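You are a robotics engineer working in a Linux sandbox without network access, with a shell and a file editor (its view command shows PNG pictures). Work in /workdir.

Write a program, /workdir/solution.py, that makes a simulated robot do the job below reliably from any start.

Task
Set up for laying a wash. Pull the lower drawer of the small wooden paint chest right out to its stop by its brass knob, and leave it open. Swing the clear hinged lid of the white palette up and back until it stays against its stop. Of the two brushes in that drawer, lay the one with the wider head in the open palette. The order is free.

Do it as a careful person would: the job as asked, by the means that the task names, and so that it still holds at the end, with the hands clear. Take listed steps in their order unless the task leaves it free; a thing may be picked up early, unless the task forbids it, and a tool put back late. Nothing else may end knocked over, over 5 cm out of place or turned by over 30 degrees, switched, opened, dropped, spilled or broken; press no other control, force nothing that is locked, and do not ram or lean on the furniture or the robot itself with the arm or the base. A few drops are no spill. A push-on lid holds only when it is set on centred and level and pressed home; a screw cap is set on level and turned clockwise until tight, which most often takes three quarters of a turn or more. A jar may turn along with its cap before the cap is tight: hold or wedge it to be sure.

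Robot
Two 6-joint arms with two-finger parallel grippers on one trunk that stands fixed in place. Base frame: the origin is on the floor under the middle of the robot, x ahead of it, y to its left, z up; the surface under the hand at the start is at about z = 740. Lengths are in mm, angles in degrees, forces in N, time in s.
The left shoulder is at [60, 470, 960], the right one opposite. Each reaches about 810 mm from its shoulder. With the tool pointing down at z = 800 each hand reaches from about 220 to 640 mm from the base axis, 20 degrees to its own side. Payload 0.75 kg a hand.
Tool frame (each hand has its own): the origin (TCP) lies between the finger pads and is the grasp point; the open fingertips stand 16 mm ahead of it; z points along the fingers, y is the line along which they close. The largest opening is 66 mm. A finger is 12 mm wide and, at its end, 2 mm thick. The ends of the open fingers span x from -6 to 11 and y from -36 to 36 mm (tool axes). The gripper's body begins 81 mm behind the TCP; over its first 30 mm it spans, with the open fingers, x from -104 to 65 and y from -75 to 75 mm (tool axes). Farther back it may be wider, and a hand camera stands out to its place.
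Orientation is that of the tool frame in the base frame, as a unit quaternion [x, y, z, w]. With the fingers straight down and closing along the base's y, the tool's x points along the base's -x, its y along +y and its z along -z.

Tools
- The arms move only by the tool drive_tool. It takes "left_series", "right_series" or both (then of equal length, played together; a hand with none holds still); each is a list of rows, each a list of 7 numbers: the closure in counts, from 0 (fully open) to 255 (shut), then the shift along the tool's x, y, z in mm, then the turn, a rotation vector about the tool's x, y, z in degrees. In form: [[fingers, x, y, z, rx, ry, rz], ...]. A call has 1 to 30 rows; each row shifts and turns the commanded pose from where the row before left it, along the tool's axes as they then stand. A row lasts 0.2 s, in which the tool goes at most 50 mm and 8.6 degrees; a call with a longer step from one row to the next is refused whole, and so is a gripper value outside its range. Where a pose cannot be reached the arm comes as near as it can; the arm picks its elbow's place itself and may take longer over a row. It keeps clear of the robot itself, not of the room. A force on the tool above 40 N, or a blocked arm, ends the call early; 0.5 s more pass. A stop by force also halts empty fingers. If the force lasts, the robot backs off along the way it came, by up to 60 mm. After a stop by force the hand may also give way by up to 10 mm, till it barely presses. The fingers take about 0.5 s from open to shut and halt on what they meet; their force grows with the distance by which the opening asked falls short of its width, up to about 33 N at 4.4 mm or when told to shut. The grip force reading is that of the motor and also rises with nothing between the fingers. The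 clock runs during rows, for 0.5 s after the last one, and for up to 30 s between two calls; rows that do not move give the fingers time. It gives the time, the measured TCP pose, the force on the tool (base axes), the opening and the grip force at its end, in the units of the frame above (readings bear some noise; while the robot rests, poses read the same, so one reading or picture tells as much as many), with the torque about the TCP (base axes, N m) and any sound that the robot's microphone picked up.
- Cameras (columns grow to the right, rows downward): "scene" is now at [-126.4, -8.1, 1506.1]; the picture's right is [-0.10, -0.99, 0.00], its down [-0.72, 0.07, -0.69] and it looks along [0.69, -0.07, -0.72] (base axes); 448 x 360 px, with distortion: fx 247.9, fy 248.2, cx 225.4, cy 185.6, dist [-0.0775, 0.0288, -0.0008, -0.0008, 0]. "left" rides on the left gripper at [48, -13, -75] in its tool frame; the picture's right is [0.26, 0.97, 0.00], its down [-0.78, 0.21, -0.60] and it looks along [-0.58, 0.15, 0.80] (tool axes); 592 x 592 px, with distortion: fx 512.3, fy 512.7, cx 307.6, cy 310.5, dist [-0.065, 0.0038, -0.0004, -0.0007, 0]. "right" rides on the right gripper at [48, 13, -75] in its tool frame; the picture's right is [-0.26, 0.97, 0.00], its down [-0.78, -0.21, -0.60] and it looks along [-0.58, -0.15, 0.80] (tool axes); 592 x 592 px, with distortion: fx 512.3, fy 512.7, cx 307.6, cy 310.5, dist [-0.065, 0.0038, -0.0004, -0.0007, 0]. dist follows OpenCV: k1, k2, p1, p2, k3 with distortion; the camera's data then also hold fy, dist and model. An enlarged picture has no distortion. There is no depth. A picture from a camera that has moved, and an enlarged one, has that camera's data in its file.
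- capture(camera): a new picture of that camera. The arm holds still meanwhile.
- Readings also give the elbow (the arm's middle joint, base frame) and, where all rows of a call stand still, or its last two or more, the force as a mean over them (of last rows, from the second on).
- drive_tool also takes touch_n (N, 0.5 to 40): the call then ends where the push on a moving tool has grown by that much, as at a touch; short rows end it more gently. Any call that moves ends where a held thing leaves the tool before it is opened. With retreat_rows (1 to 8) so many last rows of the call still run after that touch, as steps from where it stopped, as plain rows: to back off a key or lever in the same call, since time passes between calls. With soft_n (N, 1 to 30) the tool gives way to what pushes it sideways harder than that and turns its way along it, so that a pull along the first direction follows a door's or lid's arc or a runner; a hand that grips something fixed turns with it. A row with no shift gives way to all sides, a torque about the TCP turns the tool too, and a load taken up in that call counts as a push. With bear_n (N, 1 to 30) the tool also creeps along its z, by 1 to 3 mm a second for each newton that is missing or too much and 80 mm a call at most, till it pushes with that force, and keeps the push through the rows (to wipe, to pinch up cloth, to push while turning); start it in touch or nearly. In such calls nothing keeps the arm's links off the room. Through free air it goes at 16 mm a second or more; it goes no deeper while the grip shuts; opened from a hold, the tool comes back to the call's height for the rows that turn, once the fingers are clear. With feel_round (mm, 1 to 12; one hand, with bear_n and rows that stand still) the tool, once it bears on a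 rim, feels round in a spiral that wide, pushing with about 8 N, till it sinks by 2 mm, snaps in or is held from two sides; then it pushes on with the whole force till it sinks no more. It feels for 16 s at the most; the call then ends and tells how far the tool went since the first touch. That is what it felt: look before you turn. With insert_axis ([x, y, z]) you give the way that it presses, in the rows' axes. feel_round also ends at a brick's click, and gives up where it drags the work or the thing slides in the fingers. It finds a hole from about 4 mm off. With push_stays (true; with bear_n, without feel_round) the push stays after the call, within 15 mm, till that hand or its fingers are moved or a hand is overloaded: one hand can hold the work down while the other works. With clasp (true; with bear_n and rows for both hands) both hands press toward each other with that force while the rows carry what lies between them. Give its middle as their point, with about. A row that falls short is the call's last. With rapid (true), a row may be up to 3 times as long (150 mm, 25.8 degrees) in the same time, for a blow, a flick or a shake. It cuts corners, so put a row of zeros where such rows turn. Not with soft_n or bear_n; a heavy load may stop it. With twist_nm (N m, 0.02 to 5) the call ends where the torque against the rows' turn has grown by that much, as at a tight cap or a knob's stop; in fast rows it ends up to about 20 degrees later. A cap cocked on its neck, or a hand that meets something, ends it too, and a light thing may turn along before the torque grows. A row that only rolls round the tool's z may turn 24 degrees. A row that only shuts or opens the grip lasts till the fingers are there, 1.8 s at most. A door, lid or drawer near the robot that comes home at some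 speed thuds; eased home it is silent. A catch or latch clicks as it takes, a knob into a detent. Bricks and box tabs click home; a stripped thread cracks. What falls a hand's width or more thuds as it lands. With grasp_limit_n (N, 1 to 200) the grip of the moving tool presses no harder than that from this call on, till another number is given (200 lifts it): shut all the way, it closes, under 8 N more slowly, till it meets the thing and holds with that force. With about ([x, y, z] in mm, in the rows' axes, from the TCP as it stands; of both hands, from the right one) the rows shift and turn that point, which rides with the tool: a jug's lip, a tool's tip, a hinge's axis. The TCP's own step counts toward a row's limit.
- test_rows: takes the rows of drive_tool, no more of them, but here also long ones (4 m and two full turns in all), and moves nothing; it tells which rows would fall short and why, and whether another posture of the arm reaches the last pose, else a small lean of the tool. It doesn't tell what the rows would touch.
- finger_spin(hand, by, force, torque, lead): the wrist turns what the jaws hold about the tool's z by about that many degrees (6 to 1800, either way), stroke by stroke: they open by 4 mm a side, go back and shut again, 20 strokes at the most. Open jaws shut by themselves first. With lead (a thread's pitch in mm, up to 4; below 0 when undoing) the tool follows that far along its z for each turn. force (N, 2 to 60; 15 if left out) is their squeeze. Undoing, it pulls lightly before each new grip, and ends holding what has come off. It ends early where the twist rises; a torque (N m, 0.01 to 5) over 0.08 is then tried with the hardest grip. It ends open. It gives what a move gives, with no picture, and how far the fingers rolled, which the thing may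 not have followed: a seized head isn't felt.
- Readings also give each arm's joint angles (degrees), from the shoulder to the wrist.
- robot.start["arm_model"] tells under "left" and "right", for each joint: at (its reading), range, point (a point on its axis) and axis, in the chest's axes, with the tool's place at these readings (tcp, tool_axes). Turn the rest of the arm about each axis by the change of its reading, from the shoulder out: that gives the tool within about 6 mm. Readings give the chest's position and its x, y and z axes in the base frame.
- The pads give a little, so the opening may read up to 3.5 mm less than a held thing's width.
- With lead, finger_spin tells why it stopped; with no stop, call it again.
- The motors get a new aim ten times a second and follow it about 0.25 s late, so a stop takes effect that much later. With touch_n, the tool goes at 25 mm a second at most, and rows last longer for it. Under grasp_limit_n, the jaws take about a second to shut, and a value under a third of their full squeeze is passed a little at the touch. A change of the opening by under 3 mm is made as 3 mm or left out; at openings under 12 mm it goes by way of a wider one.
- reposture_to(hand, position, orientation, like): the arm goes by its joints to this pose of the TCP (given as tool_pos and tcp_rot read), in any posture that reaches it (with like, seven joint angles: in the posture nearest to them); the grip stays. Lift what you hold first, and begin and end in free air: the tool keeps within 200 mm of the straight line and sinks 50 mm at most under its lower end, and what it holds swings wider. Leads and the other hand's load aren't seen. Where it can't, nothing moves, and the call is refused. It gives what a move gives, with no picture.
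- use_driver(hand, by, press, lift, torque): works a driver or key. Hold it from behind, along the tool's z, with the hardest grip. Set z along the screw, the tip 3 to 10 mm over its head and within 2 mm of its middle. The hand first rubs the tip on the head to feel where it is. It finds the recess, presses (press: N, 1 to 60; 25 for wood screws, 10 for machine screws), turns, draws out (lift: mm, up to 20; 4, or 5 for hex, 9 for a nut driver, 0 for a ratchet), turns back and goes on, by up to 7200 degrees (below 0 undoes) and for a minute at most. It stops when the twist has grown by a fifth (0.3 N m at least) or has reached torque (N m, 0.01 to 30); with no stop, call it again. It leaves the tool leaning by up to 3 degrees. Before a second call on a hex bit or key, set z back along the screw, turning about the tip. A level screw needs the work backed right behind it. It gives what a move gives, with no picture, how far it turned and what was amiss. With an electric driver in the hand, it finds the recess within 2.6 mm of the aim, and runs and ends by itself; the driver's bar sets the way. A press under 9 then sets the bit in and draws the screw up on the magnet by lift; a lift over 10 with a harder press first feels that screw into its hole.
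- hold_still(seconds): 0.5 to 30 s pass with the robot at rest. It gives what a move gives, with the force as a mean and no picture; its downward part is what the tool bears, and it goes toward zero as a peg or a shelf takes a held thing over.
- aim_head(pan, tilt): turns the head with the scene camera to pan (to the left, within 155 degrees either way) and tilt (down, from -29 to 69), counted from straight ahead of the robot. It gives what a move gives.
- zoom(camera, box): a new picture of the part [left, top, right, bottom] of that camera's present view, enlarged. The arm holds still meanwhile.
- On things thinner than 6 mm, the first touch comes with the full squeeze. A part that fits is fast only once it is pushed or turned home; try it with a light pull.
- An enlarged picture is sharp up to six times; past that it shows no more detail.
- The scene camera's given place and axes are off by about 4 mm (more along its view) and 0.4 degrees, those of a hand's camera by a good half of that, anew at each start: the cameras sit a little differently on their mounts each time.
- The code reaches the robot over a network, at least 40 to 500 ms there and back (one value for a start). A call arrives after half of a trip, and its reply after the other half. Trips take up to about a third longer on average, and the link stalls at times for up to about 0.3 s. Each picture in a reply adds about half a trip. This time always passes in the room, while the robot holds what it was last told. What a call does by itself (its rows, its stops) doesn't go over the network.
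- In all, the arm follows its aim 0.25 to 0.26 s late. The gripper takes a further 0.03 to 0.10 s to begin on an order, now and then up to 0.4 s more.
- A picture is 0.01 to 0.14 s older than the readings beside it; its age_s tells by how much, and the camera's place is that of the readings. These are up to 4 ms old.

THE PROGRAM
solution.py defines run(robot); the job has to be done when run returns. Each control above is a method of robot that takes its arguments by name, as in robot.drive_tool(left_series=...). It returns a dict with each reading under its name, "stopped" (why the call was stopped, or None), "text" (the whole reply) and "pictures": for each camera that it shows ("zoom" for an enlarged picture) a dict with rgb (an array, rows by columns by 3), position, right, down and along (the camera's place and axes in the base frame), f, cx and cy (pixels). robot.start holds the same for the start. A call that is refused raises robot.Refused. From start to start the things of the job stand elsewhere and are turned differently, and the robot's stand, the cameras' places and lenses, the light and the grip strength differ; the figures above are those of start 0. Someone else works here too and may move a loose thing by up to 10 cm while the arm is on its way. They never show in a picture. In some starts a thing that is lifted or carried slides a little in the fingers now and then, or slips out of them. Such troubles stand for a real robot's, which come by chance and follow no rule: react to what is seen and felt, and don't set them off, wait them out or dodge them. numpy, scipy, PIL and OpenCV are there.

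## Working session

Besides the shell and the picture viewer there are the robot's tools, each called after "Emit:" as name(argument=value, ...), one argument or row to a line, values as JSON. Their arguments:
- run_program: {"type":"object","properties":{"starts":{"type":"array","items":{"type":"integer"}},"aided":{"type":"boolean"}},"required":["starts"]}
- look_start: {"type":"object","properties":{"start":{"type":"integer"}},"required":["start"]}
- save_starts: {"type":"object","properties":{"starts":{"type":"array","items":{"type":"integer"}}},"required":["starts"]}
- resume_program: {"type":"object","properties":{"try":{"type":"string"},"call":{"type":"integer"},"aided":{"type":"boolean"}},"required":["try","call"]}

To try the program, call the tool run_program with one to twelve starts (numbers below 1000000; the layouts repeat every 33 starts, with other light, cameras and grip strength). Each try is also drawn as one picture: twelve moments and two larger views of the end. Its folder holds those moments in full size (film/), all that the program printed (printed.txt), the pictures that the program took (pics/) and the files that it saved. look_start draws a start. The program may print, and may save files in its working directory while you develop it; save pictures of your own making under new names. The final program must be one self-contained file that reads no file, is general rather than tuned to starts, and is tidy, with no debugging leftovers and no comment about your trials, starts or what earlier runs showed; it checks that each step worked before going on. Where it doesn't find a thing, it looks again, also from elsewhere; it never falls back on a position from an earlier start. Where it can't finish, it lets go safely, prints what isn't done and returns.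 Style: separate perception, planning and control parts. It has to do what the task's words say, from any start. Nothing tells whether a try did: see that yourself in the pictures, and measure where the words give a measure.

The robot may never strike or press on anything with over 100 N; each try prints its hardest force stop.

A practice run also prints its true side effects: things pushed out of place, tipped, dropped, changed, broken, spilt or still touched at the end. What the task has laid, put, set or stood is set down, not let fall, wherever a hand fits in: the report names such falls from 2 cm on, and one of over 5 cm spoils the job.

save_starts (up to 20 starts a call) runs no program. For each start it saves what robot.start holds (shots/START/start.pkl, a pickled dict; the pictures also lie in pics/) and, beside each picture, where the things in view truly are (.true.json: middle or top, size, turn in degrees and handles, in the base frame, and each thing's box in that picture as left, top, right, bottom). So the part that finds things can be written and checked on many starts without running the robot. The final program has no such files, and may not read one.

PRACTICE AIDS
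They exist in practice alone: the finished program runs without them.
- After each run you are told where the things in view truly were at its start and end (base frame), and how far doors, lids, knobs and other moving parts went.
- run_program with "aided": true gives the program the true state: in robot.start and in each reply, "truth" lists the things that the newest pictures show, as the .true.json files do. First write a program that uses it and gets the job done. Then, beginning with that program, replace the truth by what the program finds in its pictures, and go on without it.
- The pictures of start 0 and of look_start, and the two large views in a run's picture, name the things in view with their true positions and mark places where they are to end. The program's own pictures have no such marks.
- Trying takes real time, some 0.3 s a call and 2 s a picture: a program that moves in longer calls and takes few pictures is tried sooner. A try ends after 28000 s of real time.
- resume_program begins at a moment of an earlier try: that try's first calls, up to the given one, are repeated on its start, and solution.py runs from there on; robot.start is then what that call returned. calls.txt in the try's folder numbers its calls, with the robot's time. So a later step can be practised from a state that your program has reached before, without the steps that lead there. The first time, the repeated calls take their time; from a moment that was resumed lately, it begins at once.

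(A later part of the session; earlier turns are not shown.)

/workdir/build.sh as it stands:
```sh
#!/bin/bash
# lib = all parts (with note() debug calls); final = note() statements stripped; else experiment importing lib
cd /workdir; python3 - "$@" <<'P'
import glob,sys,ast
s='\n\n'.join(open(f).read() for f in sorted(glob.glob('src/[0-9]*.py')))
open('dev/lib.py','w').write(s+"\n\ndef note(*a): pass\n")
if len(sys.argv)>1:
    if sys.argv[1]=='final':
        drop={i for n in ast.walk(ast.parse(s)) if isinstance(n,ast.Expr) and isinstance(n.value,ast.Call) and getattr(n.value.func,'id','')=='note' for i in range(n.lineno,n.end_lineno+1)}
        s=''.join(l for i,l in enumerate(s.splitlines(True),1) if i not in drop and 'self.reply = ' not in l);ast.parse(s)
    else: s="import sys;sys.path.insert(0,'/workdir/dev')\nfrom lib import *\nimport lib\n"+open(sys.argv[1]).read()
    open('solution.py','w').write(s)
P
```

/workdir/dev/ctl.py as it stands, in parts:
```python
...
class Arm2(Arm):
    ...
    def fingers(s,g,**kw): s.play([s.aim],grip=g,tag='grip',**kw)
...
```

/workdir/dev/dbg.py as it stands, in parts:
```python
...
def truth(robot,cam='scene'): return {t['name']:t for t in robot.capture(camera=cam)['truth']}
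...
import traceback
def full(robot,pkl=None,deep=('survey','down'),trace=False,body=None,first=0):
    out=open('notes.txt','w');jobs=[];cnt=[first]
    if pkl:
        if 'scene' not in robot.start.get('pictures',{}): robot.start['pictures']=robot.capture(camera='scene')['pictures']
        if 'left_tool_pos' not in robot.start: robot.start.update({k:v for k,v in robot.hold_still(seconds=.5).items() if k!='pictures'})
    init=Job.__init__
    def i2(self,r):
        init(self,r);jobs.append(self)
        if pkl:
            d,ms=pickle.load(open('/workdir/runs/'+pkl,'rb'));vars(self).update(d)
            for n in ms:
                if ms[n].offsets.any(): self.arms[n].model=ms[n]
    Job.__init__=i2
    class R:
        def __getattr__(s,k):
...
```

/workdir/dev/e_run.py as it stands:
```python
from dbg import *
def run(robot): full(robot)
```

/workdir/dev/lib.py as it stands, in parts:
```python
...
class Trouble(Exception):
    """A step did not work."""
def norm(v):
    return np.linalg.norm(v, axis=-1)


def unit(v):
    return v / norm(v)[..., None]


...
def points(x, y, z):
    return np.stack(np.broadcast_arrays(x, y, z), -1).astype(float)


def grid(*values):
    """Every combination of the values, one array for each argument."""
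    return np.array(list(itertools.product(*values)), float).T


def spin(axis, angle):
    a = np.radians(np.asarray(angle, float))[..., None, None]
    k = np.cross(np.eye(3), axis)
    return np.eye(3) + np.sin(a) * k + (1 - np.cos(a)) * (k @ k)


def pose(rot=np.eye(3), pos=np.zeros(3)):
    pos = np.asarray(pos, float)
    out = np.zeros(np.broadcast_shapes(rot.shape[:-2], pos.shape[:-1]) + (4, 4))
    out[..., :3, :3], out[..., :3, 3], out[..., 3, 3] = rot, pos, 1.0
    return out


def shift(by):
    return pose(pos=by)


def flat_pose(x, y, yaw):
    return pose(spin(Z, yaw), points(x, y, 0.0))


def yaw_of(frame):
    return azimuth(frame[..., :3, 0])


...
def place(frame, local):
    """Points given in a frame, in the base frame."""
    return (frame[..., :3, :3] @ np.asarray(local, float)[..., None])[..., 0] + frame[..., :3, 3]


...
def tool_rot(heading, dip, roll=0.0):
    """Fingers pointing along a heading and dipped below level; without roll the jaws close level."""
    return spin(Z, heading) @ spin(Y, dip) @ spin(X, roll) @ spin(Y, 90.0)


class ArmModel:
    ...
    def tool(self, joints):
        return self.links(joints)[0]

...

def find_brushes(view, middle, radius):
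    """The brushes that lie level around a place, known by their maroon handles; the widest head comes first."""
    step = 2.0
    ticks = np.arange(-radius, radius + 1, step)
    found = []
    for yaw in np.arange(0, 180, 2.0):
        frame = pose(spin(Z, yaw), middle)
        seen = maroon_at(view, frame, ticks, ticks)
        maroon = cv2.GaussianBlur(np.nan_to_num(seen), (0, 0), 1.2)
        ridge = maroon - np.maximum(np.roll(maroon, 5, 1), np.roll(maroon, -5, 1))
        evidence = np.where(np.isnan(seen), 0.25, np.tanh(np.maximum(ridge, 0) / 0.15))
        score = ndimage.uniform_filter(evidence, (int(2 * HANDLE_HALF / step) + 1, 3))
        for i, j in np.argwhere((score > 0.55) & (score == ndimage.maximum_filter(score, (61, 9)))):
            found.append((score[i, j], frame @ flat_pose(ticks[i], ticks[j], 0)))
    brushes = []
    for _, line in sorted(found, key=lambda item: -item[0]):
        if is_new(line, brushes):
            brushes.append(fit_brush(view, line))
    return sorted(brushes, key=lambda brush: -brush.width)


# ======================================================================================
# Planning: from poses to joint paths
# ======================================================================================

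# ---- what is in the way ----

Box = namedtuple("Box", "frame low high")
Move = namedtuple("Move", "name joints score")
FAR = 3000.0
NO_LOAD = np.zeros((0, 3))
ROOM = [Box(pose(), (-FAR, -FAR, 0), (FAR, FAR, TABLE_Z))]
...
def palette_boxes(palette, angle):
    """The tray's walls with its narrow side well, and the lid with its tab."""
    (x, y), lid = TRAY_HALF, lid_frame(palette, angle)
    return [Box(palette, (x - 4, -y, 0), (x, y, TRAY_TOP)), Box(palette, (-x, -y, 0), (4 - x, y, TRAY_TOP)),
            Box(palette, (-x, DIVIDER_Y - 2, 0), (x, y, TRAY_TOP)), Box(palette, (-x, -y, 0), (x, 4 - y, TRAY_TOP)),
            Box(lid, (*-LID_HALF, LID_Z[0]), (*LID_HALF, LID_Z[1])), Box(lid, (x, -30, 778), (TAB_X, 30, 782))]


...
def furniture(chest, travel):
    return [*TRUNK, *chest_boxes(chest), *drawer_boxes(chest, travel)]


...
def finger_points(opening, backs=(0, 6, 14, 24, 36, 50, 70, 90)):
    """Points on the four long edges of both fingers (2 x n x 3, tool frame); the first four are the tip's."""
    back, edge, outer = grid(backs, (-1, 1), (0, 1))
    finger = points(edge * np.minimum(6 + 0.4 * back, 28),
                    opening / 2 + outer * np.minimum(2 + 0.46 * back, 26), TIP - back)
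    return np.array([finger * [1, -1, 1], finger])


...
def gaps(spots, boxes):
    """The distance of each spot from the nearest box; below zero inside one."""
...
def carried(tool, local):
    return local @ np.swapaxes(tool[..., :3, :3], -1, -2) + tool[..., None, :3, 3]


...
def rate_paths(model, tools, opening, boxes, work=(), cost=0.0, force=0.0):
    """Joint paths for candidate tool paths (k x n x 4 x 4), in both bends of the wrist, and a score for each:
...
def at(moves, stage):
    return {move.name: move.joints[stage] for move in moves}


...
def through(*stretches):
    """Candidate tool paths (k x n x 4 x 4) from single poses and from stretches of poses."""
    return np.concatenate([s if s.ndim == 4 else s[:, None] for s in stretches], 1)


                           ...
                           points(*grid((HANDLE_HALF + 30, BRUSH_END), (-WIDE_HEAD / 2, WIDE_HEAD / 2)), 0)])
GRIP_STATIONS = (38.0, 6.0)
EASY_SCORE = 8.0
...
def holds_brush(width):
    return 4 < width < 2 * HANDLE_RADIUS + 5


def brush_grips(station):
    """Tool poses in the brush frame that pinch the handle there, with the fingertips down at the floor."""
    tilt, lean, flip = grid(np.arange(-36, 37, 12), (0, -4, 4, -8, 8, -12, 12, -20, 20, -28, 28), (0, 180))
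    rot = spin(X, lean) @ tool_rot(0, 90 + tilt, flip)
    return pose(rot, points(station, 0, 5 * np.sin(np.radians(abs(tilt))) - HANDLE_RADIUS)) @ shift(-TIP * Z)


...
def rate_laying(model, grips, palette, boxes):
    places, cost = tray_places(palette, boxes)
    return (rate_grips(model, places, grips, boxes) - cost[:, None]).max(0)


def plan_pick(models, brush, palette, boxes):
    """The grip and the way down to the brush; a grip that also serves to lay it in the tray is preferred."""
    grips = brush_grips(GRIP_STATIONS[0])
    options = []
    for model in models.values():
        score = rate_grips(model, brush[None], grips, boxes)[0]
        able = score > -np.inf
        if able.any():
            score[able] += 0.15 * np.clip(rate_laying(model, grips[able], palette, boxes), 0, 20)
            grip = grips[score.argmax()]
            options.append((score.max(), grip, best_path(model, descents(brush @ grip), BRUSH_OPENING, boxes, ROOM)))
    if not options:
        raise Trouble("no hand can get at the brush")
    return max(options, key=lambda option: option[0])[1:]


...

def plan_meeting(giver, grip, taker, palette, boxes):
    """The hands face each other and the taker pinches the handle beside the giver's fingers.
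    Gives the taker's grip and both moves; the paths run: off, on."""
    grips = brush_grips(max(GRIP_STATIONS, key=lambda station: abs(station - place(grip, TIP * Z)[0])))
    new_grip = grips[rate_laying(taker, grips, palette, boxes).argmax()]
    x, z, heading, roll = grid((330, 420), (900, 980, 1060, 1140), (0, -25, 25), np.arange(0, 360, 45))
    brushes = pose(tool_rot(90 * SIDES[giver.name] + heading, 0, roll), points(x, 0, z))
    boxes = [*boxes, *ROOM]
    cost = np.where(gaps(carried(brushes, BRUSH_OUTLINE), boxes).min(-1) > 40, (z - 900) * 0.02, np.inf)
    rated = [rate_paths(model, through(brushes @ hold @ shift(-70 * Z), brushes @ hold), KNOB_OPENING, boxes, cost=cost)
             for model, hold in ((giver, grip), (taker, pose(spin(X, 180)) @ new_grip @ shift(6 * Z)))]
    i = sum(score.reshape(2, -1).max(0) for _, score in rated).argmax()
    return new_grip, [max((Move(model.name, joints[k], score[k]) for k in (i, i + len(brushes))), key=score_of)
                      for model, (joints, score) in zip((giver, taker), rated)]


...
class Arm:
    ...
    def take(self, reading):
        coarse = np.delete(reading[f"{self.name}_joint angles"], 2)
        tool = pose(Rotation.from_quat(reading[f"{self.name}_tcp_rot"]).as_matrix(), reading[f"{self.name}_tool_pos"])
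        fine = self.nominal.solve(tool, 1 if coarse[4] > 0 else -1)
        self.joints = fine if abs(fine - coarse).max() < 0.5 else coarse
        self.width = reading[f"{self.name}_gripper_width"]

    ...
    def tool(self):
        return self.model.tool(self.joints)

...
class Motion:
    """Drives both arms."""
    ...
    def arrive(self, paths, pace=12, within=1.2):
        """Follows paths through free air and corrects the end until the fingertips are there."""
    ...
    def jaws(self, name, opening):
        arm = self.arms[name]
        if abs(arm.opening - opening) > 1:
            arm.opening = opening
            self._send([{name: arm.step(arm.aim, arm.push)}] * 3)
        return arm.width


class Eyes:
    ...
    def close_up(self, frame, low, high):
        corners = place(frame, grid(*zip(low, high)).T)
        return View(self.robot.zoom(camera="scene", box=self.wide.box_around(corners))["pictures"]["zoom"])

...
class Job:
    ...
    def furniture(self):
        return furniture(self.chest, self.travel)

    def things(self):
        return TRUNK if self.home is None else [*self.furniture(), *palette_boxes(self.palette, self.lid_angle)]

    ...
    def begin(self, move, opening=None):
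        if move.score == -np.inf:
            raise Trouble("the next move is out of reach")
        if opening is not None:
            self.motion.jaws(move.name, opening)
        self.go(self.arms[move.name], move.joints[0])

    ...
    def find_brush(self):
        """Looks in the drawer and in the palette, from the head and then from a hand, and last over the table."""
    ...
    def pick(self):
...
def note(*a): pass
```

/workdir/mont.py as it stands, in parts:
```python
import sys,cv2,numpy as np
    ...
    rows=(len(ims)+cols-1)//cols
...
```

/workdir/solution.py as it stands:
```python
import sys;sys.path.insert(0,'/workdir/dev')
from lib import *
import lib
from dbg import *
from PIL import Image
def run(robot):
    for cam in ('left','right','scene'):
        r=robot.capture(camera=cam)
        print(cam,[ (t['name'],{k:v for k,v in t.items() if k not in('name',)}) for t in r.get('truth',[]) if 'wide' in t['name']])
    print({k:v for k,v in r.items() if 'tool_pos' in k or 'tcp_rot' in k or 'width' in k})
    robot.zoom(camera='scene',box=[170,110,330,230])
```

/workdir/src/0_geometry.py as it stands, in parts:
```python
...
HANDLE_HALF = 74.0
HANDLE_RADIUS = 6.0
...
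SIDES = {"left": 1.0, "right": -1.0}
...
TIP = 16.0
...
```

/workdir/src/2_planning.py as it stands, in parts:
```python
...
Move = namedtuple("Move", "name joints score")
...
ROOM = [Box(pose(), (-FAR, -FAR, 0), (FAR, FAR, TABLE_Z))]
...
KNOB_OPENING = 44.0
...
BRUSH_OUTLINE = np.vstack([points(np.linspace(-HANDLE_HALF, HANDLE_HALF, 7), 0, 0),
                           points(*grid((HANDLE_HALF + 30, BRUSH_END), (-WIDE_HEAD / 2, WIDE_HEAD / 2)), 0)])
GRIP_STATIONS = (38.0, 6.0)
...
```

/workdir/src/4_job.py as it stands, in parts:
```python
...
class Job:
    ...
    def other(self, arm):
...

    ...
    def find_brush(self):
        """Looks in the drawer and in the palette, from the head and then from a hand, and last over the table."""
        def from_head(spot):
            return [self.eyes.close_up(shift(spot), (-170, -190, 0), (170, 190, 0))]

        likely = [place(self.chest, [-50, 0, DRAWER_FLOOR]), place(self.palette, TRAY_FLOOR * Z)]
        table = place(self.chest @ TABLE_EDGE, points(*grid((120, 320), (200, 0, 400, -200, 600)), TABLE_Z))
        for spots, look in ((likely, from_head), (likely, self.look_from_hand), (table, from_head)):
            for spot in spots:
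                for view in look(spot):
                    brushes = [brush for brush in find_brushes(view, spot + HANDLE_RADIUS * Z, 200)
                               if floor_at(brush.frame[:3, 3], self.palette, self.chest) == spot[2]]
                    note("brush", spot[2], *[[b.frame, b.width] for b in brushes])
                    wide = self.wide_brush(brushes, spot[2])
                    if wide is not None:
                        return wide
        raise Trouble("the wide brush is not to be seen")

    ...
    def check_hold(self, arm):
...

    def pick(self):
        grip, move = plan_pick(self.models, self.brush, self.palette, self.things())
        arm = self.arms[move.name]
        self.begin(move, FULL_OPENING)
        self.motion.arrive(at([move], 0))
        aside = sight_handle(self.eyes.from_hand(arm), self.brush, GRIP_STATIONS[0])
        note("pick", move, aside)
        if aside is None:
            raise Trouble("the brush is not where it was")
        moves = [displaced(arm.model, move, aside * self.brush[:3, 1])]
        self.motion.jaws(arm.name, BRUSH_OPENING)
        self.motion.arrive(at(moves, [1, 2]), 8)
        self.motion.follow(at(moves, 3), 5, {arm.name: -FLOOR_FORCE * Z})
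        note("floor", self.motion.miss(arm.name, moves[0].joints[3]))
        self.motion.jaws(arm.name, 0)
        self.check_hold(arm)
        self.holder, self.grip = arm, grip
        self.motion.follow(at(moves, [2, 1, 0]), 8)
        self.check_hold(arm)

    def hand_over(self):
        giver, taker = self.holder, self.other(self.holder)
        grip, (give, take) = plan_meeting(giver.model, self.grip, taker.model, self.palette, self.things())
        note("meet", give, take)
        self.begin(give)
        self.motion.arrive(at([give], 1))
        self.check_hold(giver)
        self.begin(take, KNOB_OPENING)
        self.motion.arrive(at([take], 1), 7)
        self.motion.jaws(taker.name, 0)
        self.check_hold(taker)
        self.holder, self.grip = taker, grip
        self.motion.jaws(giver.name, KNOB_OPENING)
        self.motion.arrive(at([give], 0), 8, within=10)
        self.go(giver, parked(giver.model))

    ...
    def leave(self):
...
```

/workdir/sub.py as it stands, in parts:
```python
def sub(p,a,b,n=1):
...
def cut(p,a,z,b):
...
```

```bash
cd /workdir && cat > dev/t_ho.py <<'EOF'
import sys,json,pickle
from dbg import *
from PIL import Image
def load(p):
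    d=json.load(open(p+'.json'));d['rgb']=np.array(Image.open(p+'.png').convert('RGB'));return d
d,ms=pickle.load(open('/workdir/runs/064_start106/job355.pkl','rb'))
print('grip',d['grip'].round(2))
print(json.load(open('/workdir/runs/065_start106/pics/393_right.json')))
boxes=[*furniture(d['chest'],d['travel']),*palette_boxes(d['palette'],d['lid_angle'])]
g,(give,take)=plan_meeting(ms['right'],d['grip'],ms['left'],d['palette'],boxes)
np.set_printoptions(precision=2)
t=ms['right'].tool(give.joints[1]);print(t);b=t@np.linalg.inv(d['grip']);print('brush',b, place(b,[31,0,0]))
print(ms['left'].tool(take.joints[1]))
EOF
cd dev && python3 t_ho.py; grep -c "^meet" ../runs/064_*/notes.txt
```

```text
grip [[-1.   0.  -0.2 41.3]
 [-0.   1.   0.2 -3.2]
 [ 0.2  0.2 -1.  10.3]
 [ 0.   0.   0.   1. ]]
{'position': [335.0, -98.1, 992.5], 'right': [-0.8375, -0.1707, -0.519], 'down': [-0.4343, -0.3686, 0.822], 'along': [-0.3316, 0.9138, 0.2346], 'f': 512.3, 'cx': 307.6, 'cy': 310.5, 'fy': 512.7, 'dist': [-0.065, 0.0038, -0.0004, -0.0007, 0], 'model': 'radial', 'age_s': 0.039}
[[   0.72   -0.69    0.    303.08]
 [  -0.2    -0.21    0.96  -10.35]
 [  -0.66   -0.69   -0.29 1011.52]
 [   0.      0.      0.      1.  ]]
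brush [[ -0.71  -0.71  -0.   330.  ]
 [  0.     0.    -1.    -0.  ]
 [  0.71  -0.71   0.   980.  ]
 [  0.     0.     0.     1.  ]] [ 308.08   -0.   1001.92]
[[ -0.71  -0.71   0.   325.76]
 [ -0.    -0.    -1.     4.  ]
 [  0.71  -0.71  -0.   984.24]
 [  0.     0.     0.     1.  ]]
../runs/064_start100/notes.txt:0
../runs/064_start101/notes.txt:1
../runs/064_start102/notes.txt:1
../runs/064_start103/notes.txt:0
../runs/064_start104/notes.txt:1
../runs/064_start106/notes.txt:19
../runs/064_start108/notes.txt:0
../runs/064_start109/notes.txt:0
../runs/064_start110/notes.txt:1
../runs/064_start111/notes.txt:1
../runs/064_start112/notes.txt:0
../runs/064_start63/notes.txt:0
```

```bash
cd /workdir && cat > dev/e_ho.py <<'EOF'
from dbg import *
def run(robot):
    def body(j,note):
        f0=Motion._send
        def f1(m,steps):
            try: f0(m,steps)
            finally:
                if j.arms['right'].opening==0:
                    t=truth(robot,'right').get('wide wash brush',{})
                    b=j.arms['right'].tool@np.linalg.inv(j.grip if j.grip is not None else pose())
                    print(m.reply['clock'],m.reply['right_grasp_force'],j.arms['right'].width,t.get('centre'),t.get('yaw'),t.get('tilt'),t.get('foot_top_z'),'exp',place(b,[31,0,0]),round(float(yaw_of(b))),place(b,[[-74,0,0],[136,0,0]])[:,2])
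        Motion._send=f1
        j.brush=j.find_brush();j.pick()
        grip,(give,take)=plan_meeting(j.holder.model,j.grip,j.arms['left'].model,j.palette,j.things())
        j.begin(give);j.motion.arrive(at([give],1))
    full(robot,'064_start106/job308.pkl',body=body)
EOF
./build.sh dev/e_ho.py
```

```text
(no output)
```

Emit:
resume_program(
  try="runs/064_start106",
  call=307,
  aided=true,
)

```text
start 106: the program ran to its end; ended at 983 s after 34 calls; force stops 0; side effects: wash brush is still touched; picture: runs/066_start106/film.png
truly, at the start (base frame, mm): lower paint drawer middle [784.0, -191.0, 769.0], slid to 0.0 (shut 0.0, open 155.0); palette lid middle [405.0, 184.0, 784.0], turned to -0.0 degrees (shut 0.0, open 109.0); palette middle [405.0, 181.0, 756.0], turned 90.0 degrees
truly, at the end (base frame, mm): lower paint drawer middle [625.0, -205.0, 769.0], slid to 154.1 (shut 0.0, open 155.0); palette lid middle [466.0, -4.0, 853.0], turned to 109.0 degrees (shut 0.0, open 109.0); wide wash brush middle [311.0, -5.0, 1005.0], turned 180.0 degrees; palette middle [399.0, 163.0, 756.0], turned 112.0 degrees
truly, parts that move: lower paint drawer slides from 0 (shut) to 155 (open) mm: 0 at the start, 0 to 155 on the way, 154.1 at the end; palette lid turns from 0 (shut) to 109 (open) degrees: -0 at the start, -0 to 109 on the way, 109 at the end; upper paint drawer slides from 0 (shut) to 155 (open) mm: 0 at the start, 0 to 0 on the way, 0 at the end; dryer switch slides from 0 (shut) to 12 (open) mm: 0 at the start, 0 to 0 on the way, 0 at the end; bucket handle turns from -36 (shut) to 100 (open) degrees: -36 at the start, -36 to -36 on the way, -36 at the end
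939.6 29.4 10.2 [605.0, -207.0, 762.0] -85.0 4 [755.0, 769.0] exp [ 593.3 -184.8  785.9] 99 [743.7 828.2]
945.0 28.7 9.5 [607.0, -207.0, 852.0] -85.0 20 [841.0, 862.0] exp [ 602.2 -199.2  851.6] -86 [851.6 851.5]
953.9 29.3 9.5 [605.0, -204.0, 891.0] -86.0 16 [879.0, 903.0] exp [ 601. -196.  891.] -87 [893.7 888.3]
959.1 28.9 9.5 [579.0, -158.0, 1031.0] -56.0 76 [927.0, 1134.0] exp [ 571.7 -151.9 1027. ] -57 [ 927.7 1126.3]
965.9 29.2 9.5 [270.0, -65.0, 1059.0] -174.0 104 [980.0, 1138.0] exp [ 266.7  -59.7 1055. ] -174 [ 987.7 1122.4]
968.8 28.6 9.5 [302.0, -68.0, 1036.0] 180.0 103 [951.0, 1121.0] exp [ 298.6  -62.6 1031.7] 180 [ 957.4 1106.1]
974.2 28.6 9.5 [312.0, -4.0, 1009.0] -180.0 104 [925.0, 1094.0] exp [ 308.6    0.7 1004.7] -180 [ 930.6 1078.8]
977.0 29.0 9.5 [312.0, -5.0, 1005.0] 180.0 103 [920.0, 1089.0] exp [308.   -0.8 999.8] 180 [ 925.6 1074.1]
979.8 28.9 9.5 [313.0, -3.0, 1009.0] -180.0 104 [925.0, 1094.0] exp [ 308.9    1.4 1004.6] -180 [ 930.5 1078.7]
982.6 28.9 9.5 [311.0, -5.0, 1005.0] 180.0 103 [920.0, 1090.0] exp [ 307.4   -0.7 1000.1] 180 [ 925.5 1074.6]
```

```bash
cd /workdir && cat runs/066_start106/printed.txt | cut -c1-200; ls runs/066_start106/pics | grep png | tr '\n' ' '
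```

```text
939.6 29.4 10.2 [605.0, -207.0, 762.0] -85.0 4 [755.0, 769.0] exp [ 593.3 -184.8  785.9] 99 [743.7 828.2]
945.0 28.7 9.5 [607.0, -207.0, 852.0] -85.0 20 [841.0, 862.0] exp [ 602.2 -199.2  851.6] -86 [851.6 851.5]
953.9 29.3 9.5 [605.0, -204.0, 891.0] -86.0 16 [879.0, 903.0] exp [ 601. -196.  891.] -87 [893.7 888.3]
959.1 28.9 9.5 [579.0, -158.0, 1031.0] -56.0 76 [927.0, 1134.0] exp [ 571.7 -151.9 1027. ] -57 [ 927.7 1126.3]
965.9 29.2 9.5 [270.0, -65.0, 1059.0] -174.0 104 [980.0, 1138.0] exp [ 266.7  -59.7 1055. ] -174 [ 987.7 1122.4]
968.8 28.6 9.5 [302.0, -68.0, 1036.0] 180.0 103 [951.0, 1121.0] exp [ 298.6  -62.6 1031.7] 180 [ 957.4 1106.1]
974.2 28.6 9.5 [312.0, -4.0, 1009.0] -180.0 104 [925.0, 1094.0] exp [ 308.6    0.7 1004.7] -180 [ 930.6 1078.8]
977.0 29.0 9.5 [312.0, -5.0, 1005.0] 180.0 103 [920.0, 1089.0] exp [308.   -0.8 999.8] 180 [ 925.6 1074.1]
979.8 28.9 9.5 [313.0, -3.0, 1009.0] -180.0 104 [925.0, 1094.0] exp [ 308.9    1.4 1004.6] -180 [ 930.5 1078.7]
982.6 28.9 9.5 [311.0, -5.0, 1005.0] 180.0 103 [920.0, 1090.0] exp [ 307.4   -0.7 1000.1] 180 [ 925.5 1074.6]
358_zoom.png 359_scene.png 360_zoom.png 368_right.png 374_right.png 376_right.png 379_right.png 381_right.png 383_right.png 385_right.png 387_right.png 389_right.png 391_right.png 393_right.png 
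```

```bash
cd /workdir && P=runs/066_start106/pics && python3 mont.py v/m.png 4 0.55 $P/374_right.png $P/376_right.png $P/379_right.png $P/381_right.png $P/383_right.png $P/385_right.png $P/393_right.png runs/065_start106/pics/393_right.png
```

```text
(no output)
```

View /workdir/v/m.png

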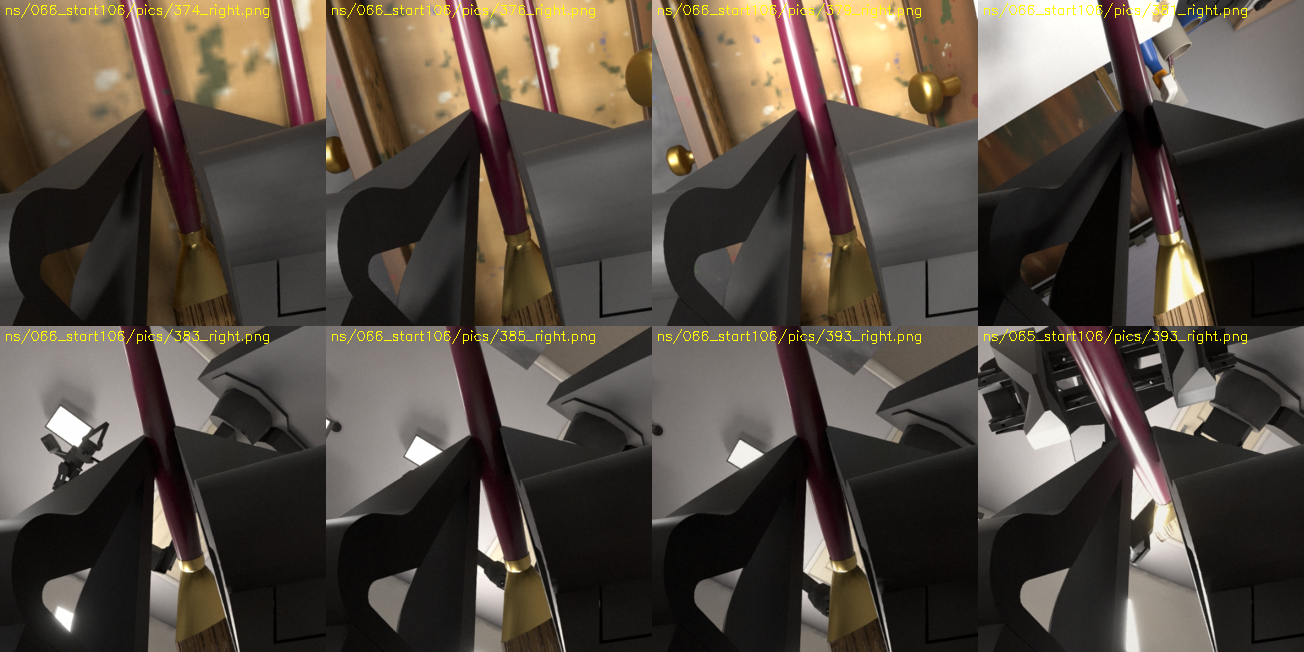

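```bash
cd /workdir && cat > dev/e_ho2.py <<'EOF'
from dbg import *
def run(robot):
    print({k:v for k,v in robot.start.items() if 'tool_pos' in k or 'tcp_rot' in k or 'width' in k})
    print(truth(robot,'right').get('wide wash brush'))
EOF
./build.sh dev/e_ho2.py
```

```text
(no output)
```

Emit:
resume_program(
  try="runs/064_start106",
  call=331,
  aided=true,
)

```text
start 106: the program ran to its end; ended at 978 s after 1 calls; force stops 0; side effects: wash brush is still touched; picture: runs/067_start106/film.png
truly, at the start (base frame, mm): lower paint drawer middle [784.0, -191.0, 769.0], slid to 0.0 (shut 0.0, open 155.0); palette lid middle [405.0, 184.0, 784.0], turned to -0.0 degrees (shut 0.0, open 109.0); palette middle [405.0, 181.0, 756.0], turned 90.0 degrees
truly, at the end (base frame, mm): lower paint drawer middle [625.0, -205.0, 769.0], slid to 154.5 (shut 0.0, open 155.0); palette lid middle [466.0, -4.0, 853.0], turned to 109.0 degrees (shut 0.0, open 109.0); wide wash brush middle [311.0, -6.0, 1007.0], turned 134.0 degrees; palette middle [399.0, 163.0, 756.0], turned 112.0 degrees
truly, parts that move: lower paint drawer slides from 0 (shut) to 155 (open) mm: 0 at the start, 0 to 155 on the way, 154.5 at the end; palette lid turns from 0 (shut) to 109 (open) degrees: -0 at the start, -0 to 109 on the way, 109 at the end; bucket handle turns from -36 (shut) to 100 (open) degrees: -36 at the start, -36 to -36 on the way, -36 at the end; upper paint drawer slides from 0 (shut) to 155 (open) mm: 0 at the start, 0 to 0 on the way, 0 at the end
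{'left_tool_pos': [303.2, 633.8, 1085.0], 'left_tcp_rot': [-0.005, 0.999, -0.009, 0.032], 'left_gripper_width': 43.9, 'right_tool_pos': [307.6, -15.3, 1009.1], 'right_tcp_rot': [0.754, -0.288, -0.215, -0.551], 'right_gripper_width': 9.5}
{'name': 'wide wash brush', 'centre': [311.0, -6.0, 1007.0], 'size': [209.0, 30.0, 11.0], 'yaw': 134.0, 'tilt': 81, 'foot_top_z': [949.0, 1065.0]}
```

```bash
cd /workdir && cat runs/067_start106/printed.txt | cut -c1-400
```

```text
{'left_tool_pos': [303.2, 633.8, 1085.0], 'left_tcp_rot': [-0.005, 0.999, -0.009, 0.032], 'left_gripper_width': 43.9, 'right_tool_pos': [307.6, -15.3, 1009.1], 'right_tcp_rot': [0.754, -0.288, -0.215, -0.551], 'right_gripper_width': 9.5}
{'name': 'wide wash brush', 'centre': [311.0, -6.0, 1007.0], 'size': [209.0, 30.0, 11.0], 'yaw': 134.0, 'tilt': 81, 'foot_top_z': [949.0, 1065.0]}
```

Emit:
resume_program(
  try="runs/064_start106",
  call=325,
  aided=true,
)

```text
start 106: the program ran to its end; ended at 956 s after 1 calls; force stops 0; side effects: wash brush is still touched; picture: runs/068_start106/film.png
truly, at the start (base frame, mm): lower paint drawer middle [784.0, -191.0, 769.0], slid to 0.0 (shut 0.0, open 155.0); palette lid middle [405.0, 184.0, 784.0], turned to -0.0 degrees (shut 0.0, open 109.0); palette middle [405.0, 181.0, 756.0], turned 90.0 degrees
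truly, at the end (base frame, mm): lower paint drawer middle [625.0, -205.0, 769.0], slid to 154.5 (shut 0.0, open 155.0); palette lid middle [466.0, -4.0, 853.0], turned to 109.0 degrees (shut 0.0, open 109.0); wide wash brush middle [618.0, -196.0, 907.0], turned -83.0 degrees; palette middle [399.0, 163.0, 756.0], turned 112.0 degrees; foliage brush middle [656.0, -202.0, 761.0], turned -85.0 degrees; upper paint drawer middle [778.0, -192.0, 835.0], slid to 0.0 (shut 0.0, open 155.0); test board middle [799.0, -188.0, 890.0], turned -175.0 degrees; paint chest middle [811.0, -189.0, 814.0], turned -175.0 degrees; water bucket middle [881.0, -516.0, 833.0], turned -175.0 degrees
truly, parts that move: lower paint drawer slides from 0 (shut) to 155 (open) mm: 0 at the start, 0 to 155 on the way, 154.5 at the end; palette lid turns from 0 (shut) to 109 (open) degrees: -0 at the start, -0 to 109 on the way, 109 at the end; bucket handle turns from -36 (shut) to 100 (open) degrees: -36 at the start, -36 to -36 on the way, -36 at the end; upper paint drawer slides from 0 (shut) to 155 (open) mm: 0 at the start, 0 to 0 on the way, 0 at the end
{'left_tool_pos': [303.1, 633.7, 1085.0], 'left_tcp_rot': [-0.005, 0.999, -0.009, 0.031], 'left_gripper_width': 66.0, 'right_tool_pos': [615.6, -203.1, 917.4], 'right_tcp_rot': [0.631, 0.752, 0.183, 0.051], 'right_gripper_width': 9.5}
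{'name': 'wide wash brush', 'centre': [618.0, -196.0, 907.0], 'size': [209.0, 30.0, 11.0], 'yaw': -83.0, 'tilt': 12, 'foot_top_z': [897.0, 918.0]}
```

```bash
cd /workdir && cat runs/068_start106/printed.txt | cut -c1-400; sed -n 318,331p runs/064_start106/calls.txt
```

```text
{'left_tool_pos': [303.1, 633.7, 1085.0], 'left_tcp_rot': [-0.005, 0.999, -0.009, 0.031], 'left_gripper_width': 66.0, 'right_tool_pos': [615.6, -203.1, 917.4], 'right_tcp_rot': [0.631, 0.752, 0.183, 0.051], 'right_gripper_width': 9.5}
{'name': 'wide wash brush', 'centre': [618.0, -196.0, 907.0], 'size': [209.0, 30.0, 11.0], 'yaw': -83.0, 'tilt': 12, 'foot_top_z': [897.0, 918.0]}
318 928.6 s drive_tool
319 931.0 s drive_tool
320 933.6 s drive_tool
321 936.2 s drive_tool
322 939.9 s drive_tool
323 941.5 s drive_tool
324 946.5 s drive_tool
325 954.9 s drive_tool
326 959.7 s drive_tool
327 965.4 s drive_tool
328 968.1 s drive_tool
329 972.9 s drive_tool
330 975.3 s drive_tool
331 976.9 s drive_tool
```

```bash
cd /workdir && mkdir -p bak/ctx7a && cp src/* bak/ctx7a/ && cat > /tmp/p.py <<'EOF'
import sys; sys.path.insert(0,'/workdir')
from sub import *
sub(V,'''def find_brushes(view, middle, radius):
    """The brushes that lie level around a place, known by their maroon handles; the widest head comes first."""''','''def find_brushes(view, plane, radius):
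    """The brushes in a frame's x-y plane, known by their maroon handles; the widest head comes first."""''')
sub(V,"frame = pose(spin(Z, yaw), middle)\n        seen","frame = plane @ flat_pose(0, 0, yaw)\n        seen")
sub(V,'''    return sorted(brushes, key=lambda brush: -brush.width)''','''    return sorted(brushes, key=lambda brush: -brush.width)


def sight_grip(view, tool, grip):
    """A hand's pose on the brush that it holds, which may have slid and turned between the pads; or None."""
    held = tool @ np.linalg.inv(grip)
    along, normal = held[:3, 0], tool[:3, 1]
    plane = pose(np.column_stack([along, np.cross(normal, along), normal]), held[:3, 3])
    for brush in find_brushes(view, plane, 140):
        pinch = place(np.linalg.inv(brush.frame) @ tool, (TIP - HANDLE_RADIUS) * Z)
        if abs(pinch[0]) < HANDLE_HALF and abs(pinch[1]) < 15 and brush.frame[:3, 0] @ along > -0.2:
            return np.linalg.inv(brush.frame @ np.linalg.inv(plane) @ held) @ tool
    return None''')
sub(J,"find_brushes(view, spot + HANDLE_RADIUS * Z, 200)","find_brushes(view, shift(spot + HANDLE_RADIUS * Z), 200)")
sub(P,"GRIP_STATIONS = (38.0, 6.0)","BALANCE = 38.0")
sub(P,"grips = brush_grips(GRIP_STATIONS[0])","grips = brush_grips(BALANCE)")
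sub(J,"self.brush, GRIP_STATIONS[0])","self.brush, BALANCE)")
s=open(P).read();i=s.index('def plan_meeting(')
open(P,'w').write(s[:i]+'''def fingers_apart(a, b):
    """How far the fingers at tool pose b stay beside or ahead of those at a, when both pinch the handle."""
    spots = carried(np.linalg.inv(a) @ b, np.vstack(finger_points(2 * HANDLE_RADIUS)))
    back = TIP - spots[..., 2]
    return np.maximum(abs(spots[..., 0]) - 6 - 0.4 * back, -back).min(-1)


def plan_meeting(giver, grip, taker, palette, eye, boxes):
    """The hands face each other where the eye sees the handle's slant, and the taker pinches it beside the giver's
    fingers. Gives the taker's grip and both moves; the paths run: off, on."""
    held = place(grip, (TIP - HANDLE_RADIUS) * Z)[0]
    grips = np.concatenate([brush_grips(min(held + aside, HANDLE_HALF - 6)) for aside in (-32, 32, -48)])
    opposed = pose(spin(X, 180)) @ grips @ shift(6 * Z)
    room = np.minimum(fingers_apart(grip, opposed), fingers_apart(opposed, grip))
    best = (rate_laying(taker, grips, palette, boxes) + 3 * np.minimum(room, 8) - 0.3 * abs(grips[:, 0, 3] - 20)).argmax()
    x, z, heading, roll = grid((330, 420), (900, 980, 1060, 1140), (0, -25, 25), np.arange(0, 360, 30))
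    brushes = pose(tool_rot(90 * SIDES[giver.name] + heading, 0, roll), points(x, 0, z))
    boxes = [*boxes, *ROOM]
    facing = abs(((brushes @ grip)[:, :3, 1] * unit(eye - brushes[:, :3, 3])).sum(-1))
    cost = np.where(gaps(carried(brushes, BRUSH_OUTLINE), boxes).min(-1) > 40,
                    (z - 900) * 0.02 + np.interp(facing, (0.4, 0.75), (10, 0)), np.inf)
    rated = [rate_paths(model, through(brushes @ hold @ shift(-70 * Z), brushes @ hold), KNOB_OPENING, boxes, cost=cost)
             for model, hold in ((giver, grip), (taker, opposed[best]))]
    i = sum(score.reshape(2, -1).max(0) for _, score in rated).argmax()
    note("meeting", held, place(grips[best], TIP * Z)[0], room[best], facing[i], z[i], heading[i], roll[i])
    return grips[best], [max((Move(model.name, joints[k], score[k]) for k in (i, i + len(brushes))), key=score_of)
                         for model, (joints, score) in zip((giver, taker), rated)]
''')
cut(J,"    def hand_over(self):","        self.holder, self.grip = taker, grip",'''    def confirm_grip(self):
        """Makes sure that the brush sits in the fingers as it did; if not, learns how it sits now."""
        tool = self.holder.tool
        grip = sight_grip(self.eyes.close_up(tool, (-130, 0, -110), (130, 0, 130)), tool, self.grip)
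        note("grip", grip is not None and place(self.grip @ np.linalg.inv(grip), points([0, 70], 0, 0)).ravel())
        if grip is not None and norm(place(self.grip @ np.linalg.inv(grip), X * [[0], [70]]) - X * [[0], [70]]).max() > 8:
            self.grip = grip
            raise Trouble("the brush has slid in the fingers")

    def hand_over(self):
        giver, taker = self.holder, self.other(self.holder)
        grip, (give, take) = plan_meeting(giver.model, self.grip, taker.model, self.palette,
                                          self.eyes.wide.position, self.things())
        note("meet", give, take)
        self.begin(give)
        self.motion.arrive(at([give], 1))
        self.begin(take, KNOB_OPENING)
        self.check_hold(giver)
        self.confirm_grip()
        self.motion.arrive(at([take], 1), 7)
        if not holds_brush(self.motion.jaws(taker.name, 0)):
            self.leave()
            raise Trouble("the other hand missed the brush")
''')
EOF
cat sub.py; python3 /tmp/p.py; sed -n '/def hand_over/,/def set_down/p' src/4_job.py
```

```text
def sub(p,a,b,n=1):
    p={'G':'src/0_geometry.py','V':'src/1_perception.py','P':'src/2_planning.py','C':'src/3_control.py','J':'src/4_job.py'}.get(p,p)
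    s=open(p).read();assert s.count(a)>=1,(p,a);open(p,'w').write(s.replace(a,b) if n==0 else s.replace(a,b,n))
def cut(p,a,z,b):
    p={'G':'src/0_geometry.py','V':'src/1_perception.py','P':'src/2_planning.py','C':'src/3_control.py','J':'src/4_job.py'}.get(p,p)
    s=open(p).read();i=s.index(a);j=s.index(z,i) if z else len(s);open(p,'w').write(s[:i]+b+s[j:])
    def hand_over(self):
        giver, taker = self.holder, self.other(self.holder)
        grip, (give, take) = plan_meeting(giver.model, self.grip, taker.model, self.palette, self.things())
        note("meet", give, take)
        self.begin(give)
        self.motion.arrive(at([give], 1))
        self.check_hold(giver)
        self.begin(take, KNOB_OPENING)
        self.motion.arrive(at([take], 1), 7)
        self.motion.jaws(taker.name, 0)
        self.check_hold(taker)
        self.holder, self.grip = taker, grip
        self.motion.jaws(giver.name, KNOB_OPENING)
        self.motion.arrive(at([give], 0), 8, within=10)
        self.go(giver, parked(giver.model))

    def set_down(self, move):Traceback (most recent call last):
  File "/tmp/p.py", line 3, in <module>
    sub(V,'''def find_brushes(view, middle, radius):
        ^
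NameError: name 'V' is not defined
```

```bash
cd /workdir && grep -c sight_grip src/*.py; grep -q "^G,V" sub.py || echo "G,V,P,C,J=['/workdir/src/'+n for n in ('0_geometry.py','1_perception.py','2_planning.py','3_control.py','4_job.py')]" >> sub.py; tail -2 sub.py | cut -c1-150; grep -q sight_grip src/1_perception.py || python3 /tmp/p.py; sed -n '/def confirm_grip/,/def set_down/p' src/4_job.py
```

```text
src/0_geometry.py:0
src/1_perception.py:0
src/2_planning.py:0
src/3_control.py:0
src/4_job.py:0
    s=open(p).read();i=s.index(a);j=s.index(z,i) if z else len(s);open(p,'w').write(s[:i]+b+s[j:])
G,V,P,C,J=['/workdir/src/'+n for n in ('0_geometry.py','1_perception.py','2_planning.py','3_control.py','4_job.py')]
    def confirm_grip(self):
        """Makes sure that the brush sits in the fingers as it did; if not, learns how it sits now."""
        tool = self.holder.tool
        grip = sight_grip(self.eyes.close_up(tool, (-130, 0, -110), (130, 0, 130)), tool, self.grip)
        note("grip", grip is not None and place(self.grip @ np.linalg.inv(grip), points([0, 70], 0, 0)).ravel())
        if grip is not None and norm(place(self.grip @ np.linalg.inv(grip), X * [[0], [70]]) - X * [[0], [70]]).max() > 8:
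            self.grip = grip
            raise Trouble("the brush has slid in the fingers")

    def hand_over(self):
        giver, taker = self.holder, self.other(self.holder)
        grip, (give, take) = plan_meeting(giver.model, self.grip, taker.model, self.palette,
                                          self.eyes.wide.position, self.things())
        note("meet", give, take)
        self.begin(give)
        self.motion.arrive(at([give], 1))
        self.begin(take, KNOB_OPENING)
        self.check_hold(giver)
        self.confirm_grip()
        self.motion.arrive(at([take], 1), 7)
        if not holds_brush(self.motion.jaws(taker.name, 0)):
            self.leave()
            raise Trouble("the other hand missed the brush")
        self.holder, self.grip = taker, grip
        self.motion.jaws(giver.name, KNOB_OPENING)
        self.motion.arrive(at([give], 0), 8, within=10)
        self.go(giver, parked(giver.model))

    def set_down(self, move):
```

```bash
cd /workdir && python3 - <<'EOF'
from sub import *
sub('dev/dbg.py',"body=None,first=0):","body=None,first=0,holder=None):")
sub('dev/dbg.py',"                if ms[n].offsets.any(): self.arms[n].model=ms[n]\n","                if ms[n].offsets.any(): self.arms[n].model=ms[n]\n            if holder: self.holder=self.arms[holder];self.holder.opening=0\n")
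EOF
cat > dev/e_res.py <<'EOF'
from dbg import *
def run(robot): full(robot,'064_start106/job355.pkl',holder='right')
EOF
./build.sh dev/e_res.py
```

```text
(no output)
```

Emit:
resume_program(
  try="runs/064_start106",
  call=331,
  aided=true,
)

```text
start 106: the program ran to its end; ended at 1229 s after 79 calls; force stops 0; side effects: none; picture: runs/069_start106/film.png
truly, at the start (base frame, mm): lower paint drawer middle [784.0, -191.0, 769.0], slid to 0.0 (shut 0.0, open 155.0); palette lid middle [405.0, 184.0, 784.0], turned to -0.0 degrees (shut 0.0, open 109.0); palette middle [405.0, 181.0, 756.0], turned 90.0 degrees
truly, at the end (base frame, mm): lower paint drawer middle [625.0, -205.0, 769.0], slid to 154.5 (shut 0.0, open 155.0); palette lid middle [466.0, -4.0, 853.0], turned to 109.0 degrees (shut 0.0, open 109.0); wide wash brush middle [418.0, 176.0, 750.0], turned -7.0 degrees; palette middle [399.0, 163.0, 756.0], turned 112.0 degrees
truly, parts that move: lower paint drawer slides from 0 (shut) to 155 (open) mm: 0 at the start, 0 to 154.5 on the way, 154.5 at the end; palette lid turns from 0 (shut) to 109 (open) degrees: -0 at the start, -0 to 109 on the way, 109 at the end; upper paint drawer slides from 0 (shut) to 155 (open) mm: 0 at the start, 0 to 0 on the way, 0 at the end
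Trouble: the brush has slid in the fingers
Done.
```

```bash
cd /workdir && grep -v "^confirm\|^share\|^travel" runs/069_start106/notes.txt | cut -c1-200; ls runs/069_start106/pics | grep png | tr '\n' ' '
```

```text
stop 151.0 151.0 
survey <393 168 y111.6> <654 -192 y4.0> 1.4 151.0 #9 T[399 163 756 y112.0 t0 lid 109.0 dr 154.5]
meeting 39.2 7.2 10.6 0.87 980.0 -25.0 300.0 
meet r20 l20 
hold right 9.5 
grip [11.6 -4.5 21.4 63.6 5.2 -24.4] 
TROUBLE the brush has slid in the fingers <move_brush hand_over confirm_grip> #22 
stop 151.0 151.0 
survey <393 168 y111.6> <654 -192 y4.0> 1.4 151.0 #36 T[399 163 756 y112.0 t0 lid 109.0 dr 154.5]
meeting 34.5 -13.5 8.0 0.81 1060.0 -25.0 300.0 
meet r19 l19 
hold right 9.5 
grip [0.00 -0.42 2.0 70.0 -0.42 2.0] 
lay l24 
hold left 6.8 
down [0.30 -0.80 -0.40] T[399 163 756 y112.0 t0 lid 109.0 dr 154.5]
stop 151.0 151.0 
survey <393 168 y111.6> <654 -192 y4.0> 1.6 151.0 #73 T[399 163 756 y112.0 t0 lid 109.0 dr 154.5]
brush 756.0 [<640 -174 y-84.0> 12.0] 
brush 744.0 [<384 183 y-8.0> 25.4] 
387_scene.png 392_zoom.png 393_zoom.png 394_zoom.png 395_zoom.png 396_zoom.png 397_scene.png 410_zoom.png 420_zoom.png 421_zoom.png 422_zoom.png 423_zoom.png 424_zoom.png 425_scene.png 435_zoom.png 447_zoom.png 451_scene.png 458_zoom.png 459_zoom.png 460_zoom.png 461_zoom.png 462_zoom.png 463_scene.png 464_zoom.png 465_zoom.png 
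```

```bash
cd /workdir && cp src/* bak/ctx7a/ && P=runs/069_start106/pics && python3 mont.py v/m.png 3 1 $P/410_zoom.png $P/435_zoom.png $P/465_zoom.png
```

```text
(no output)
```

View /workdir/v/m.png

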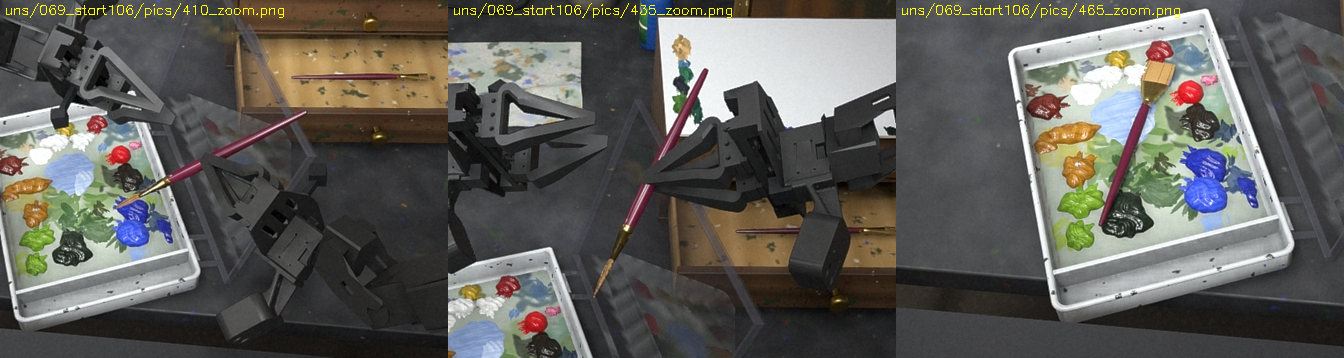

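```bash
cd /workdir && ./build.sh dev/e_run.py
```

```text
(no output)
```

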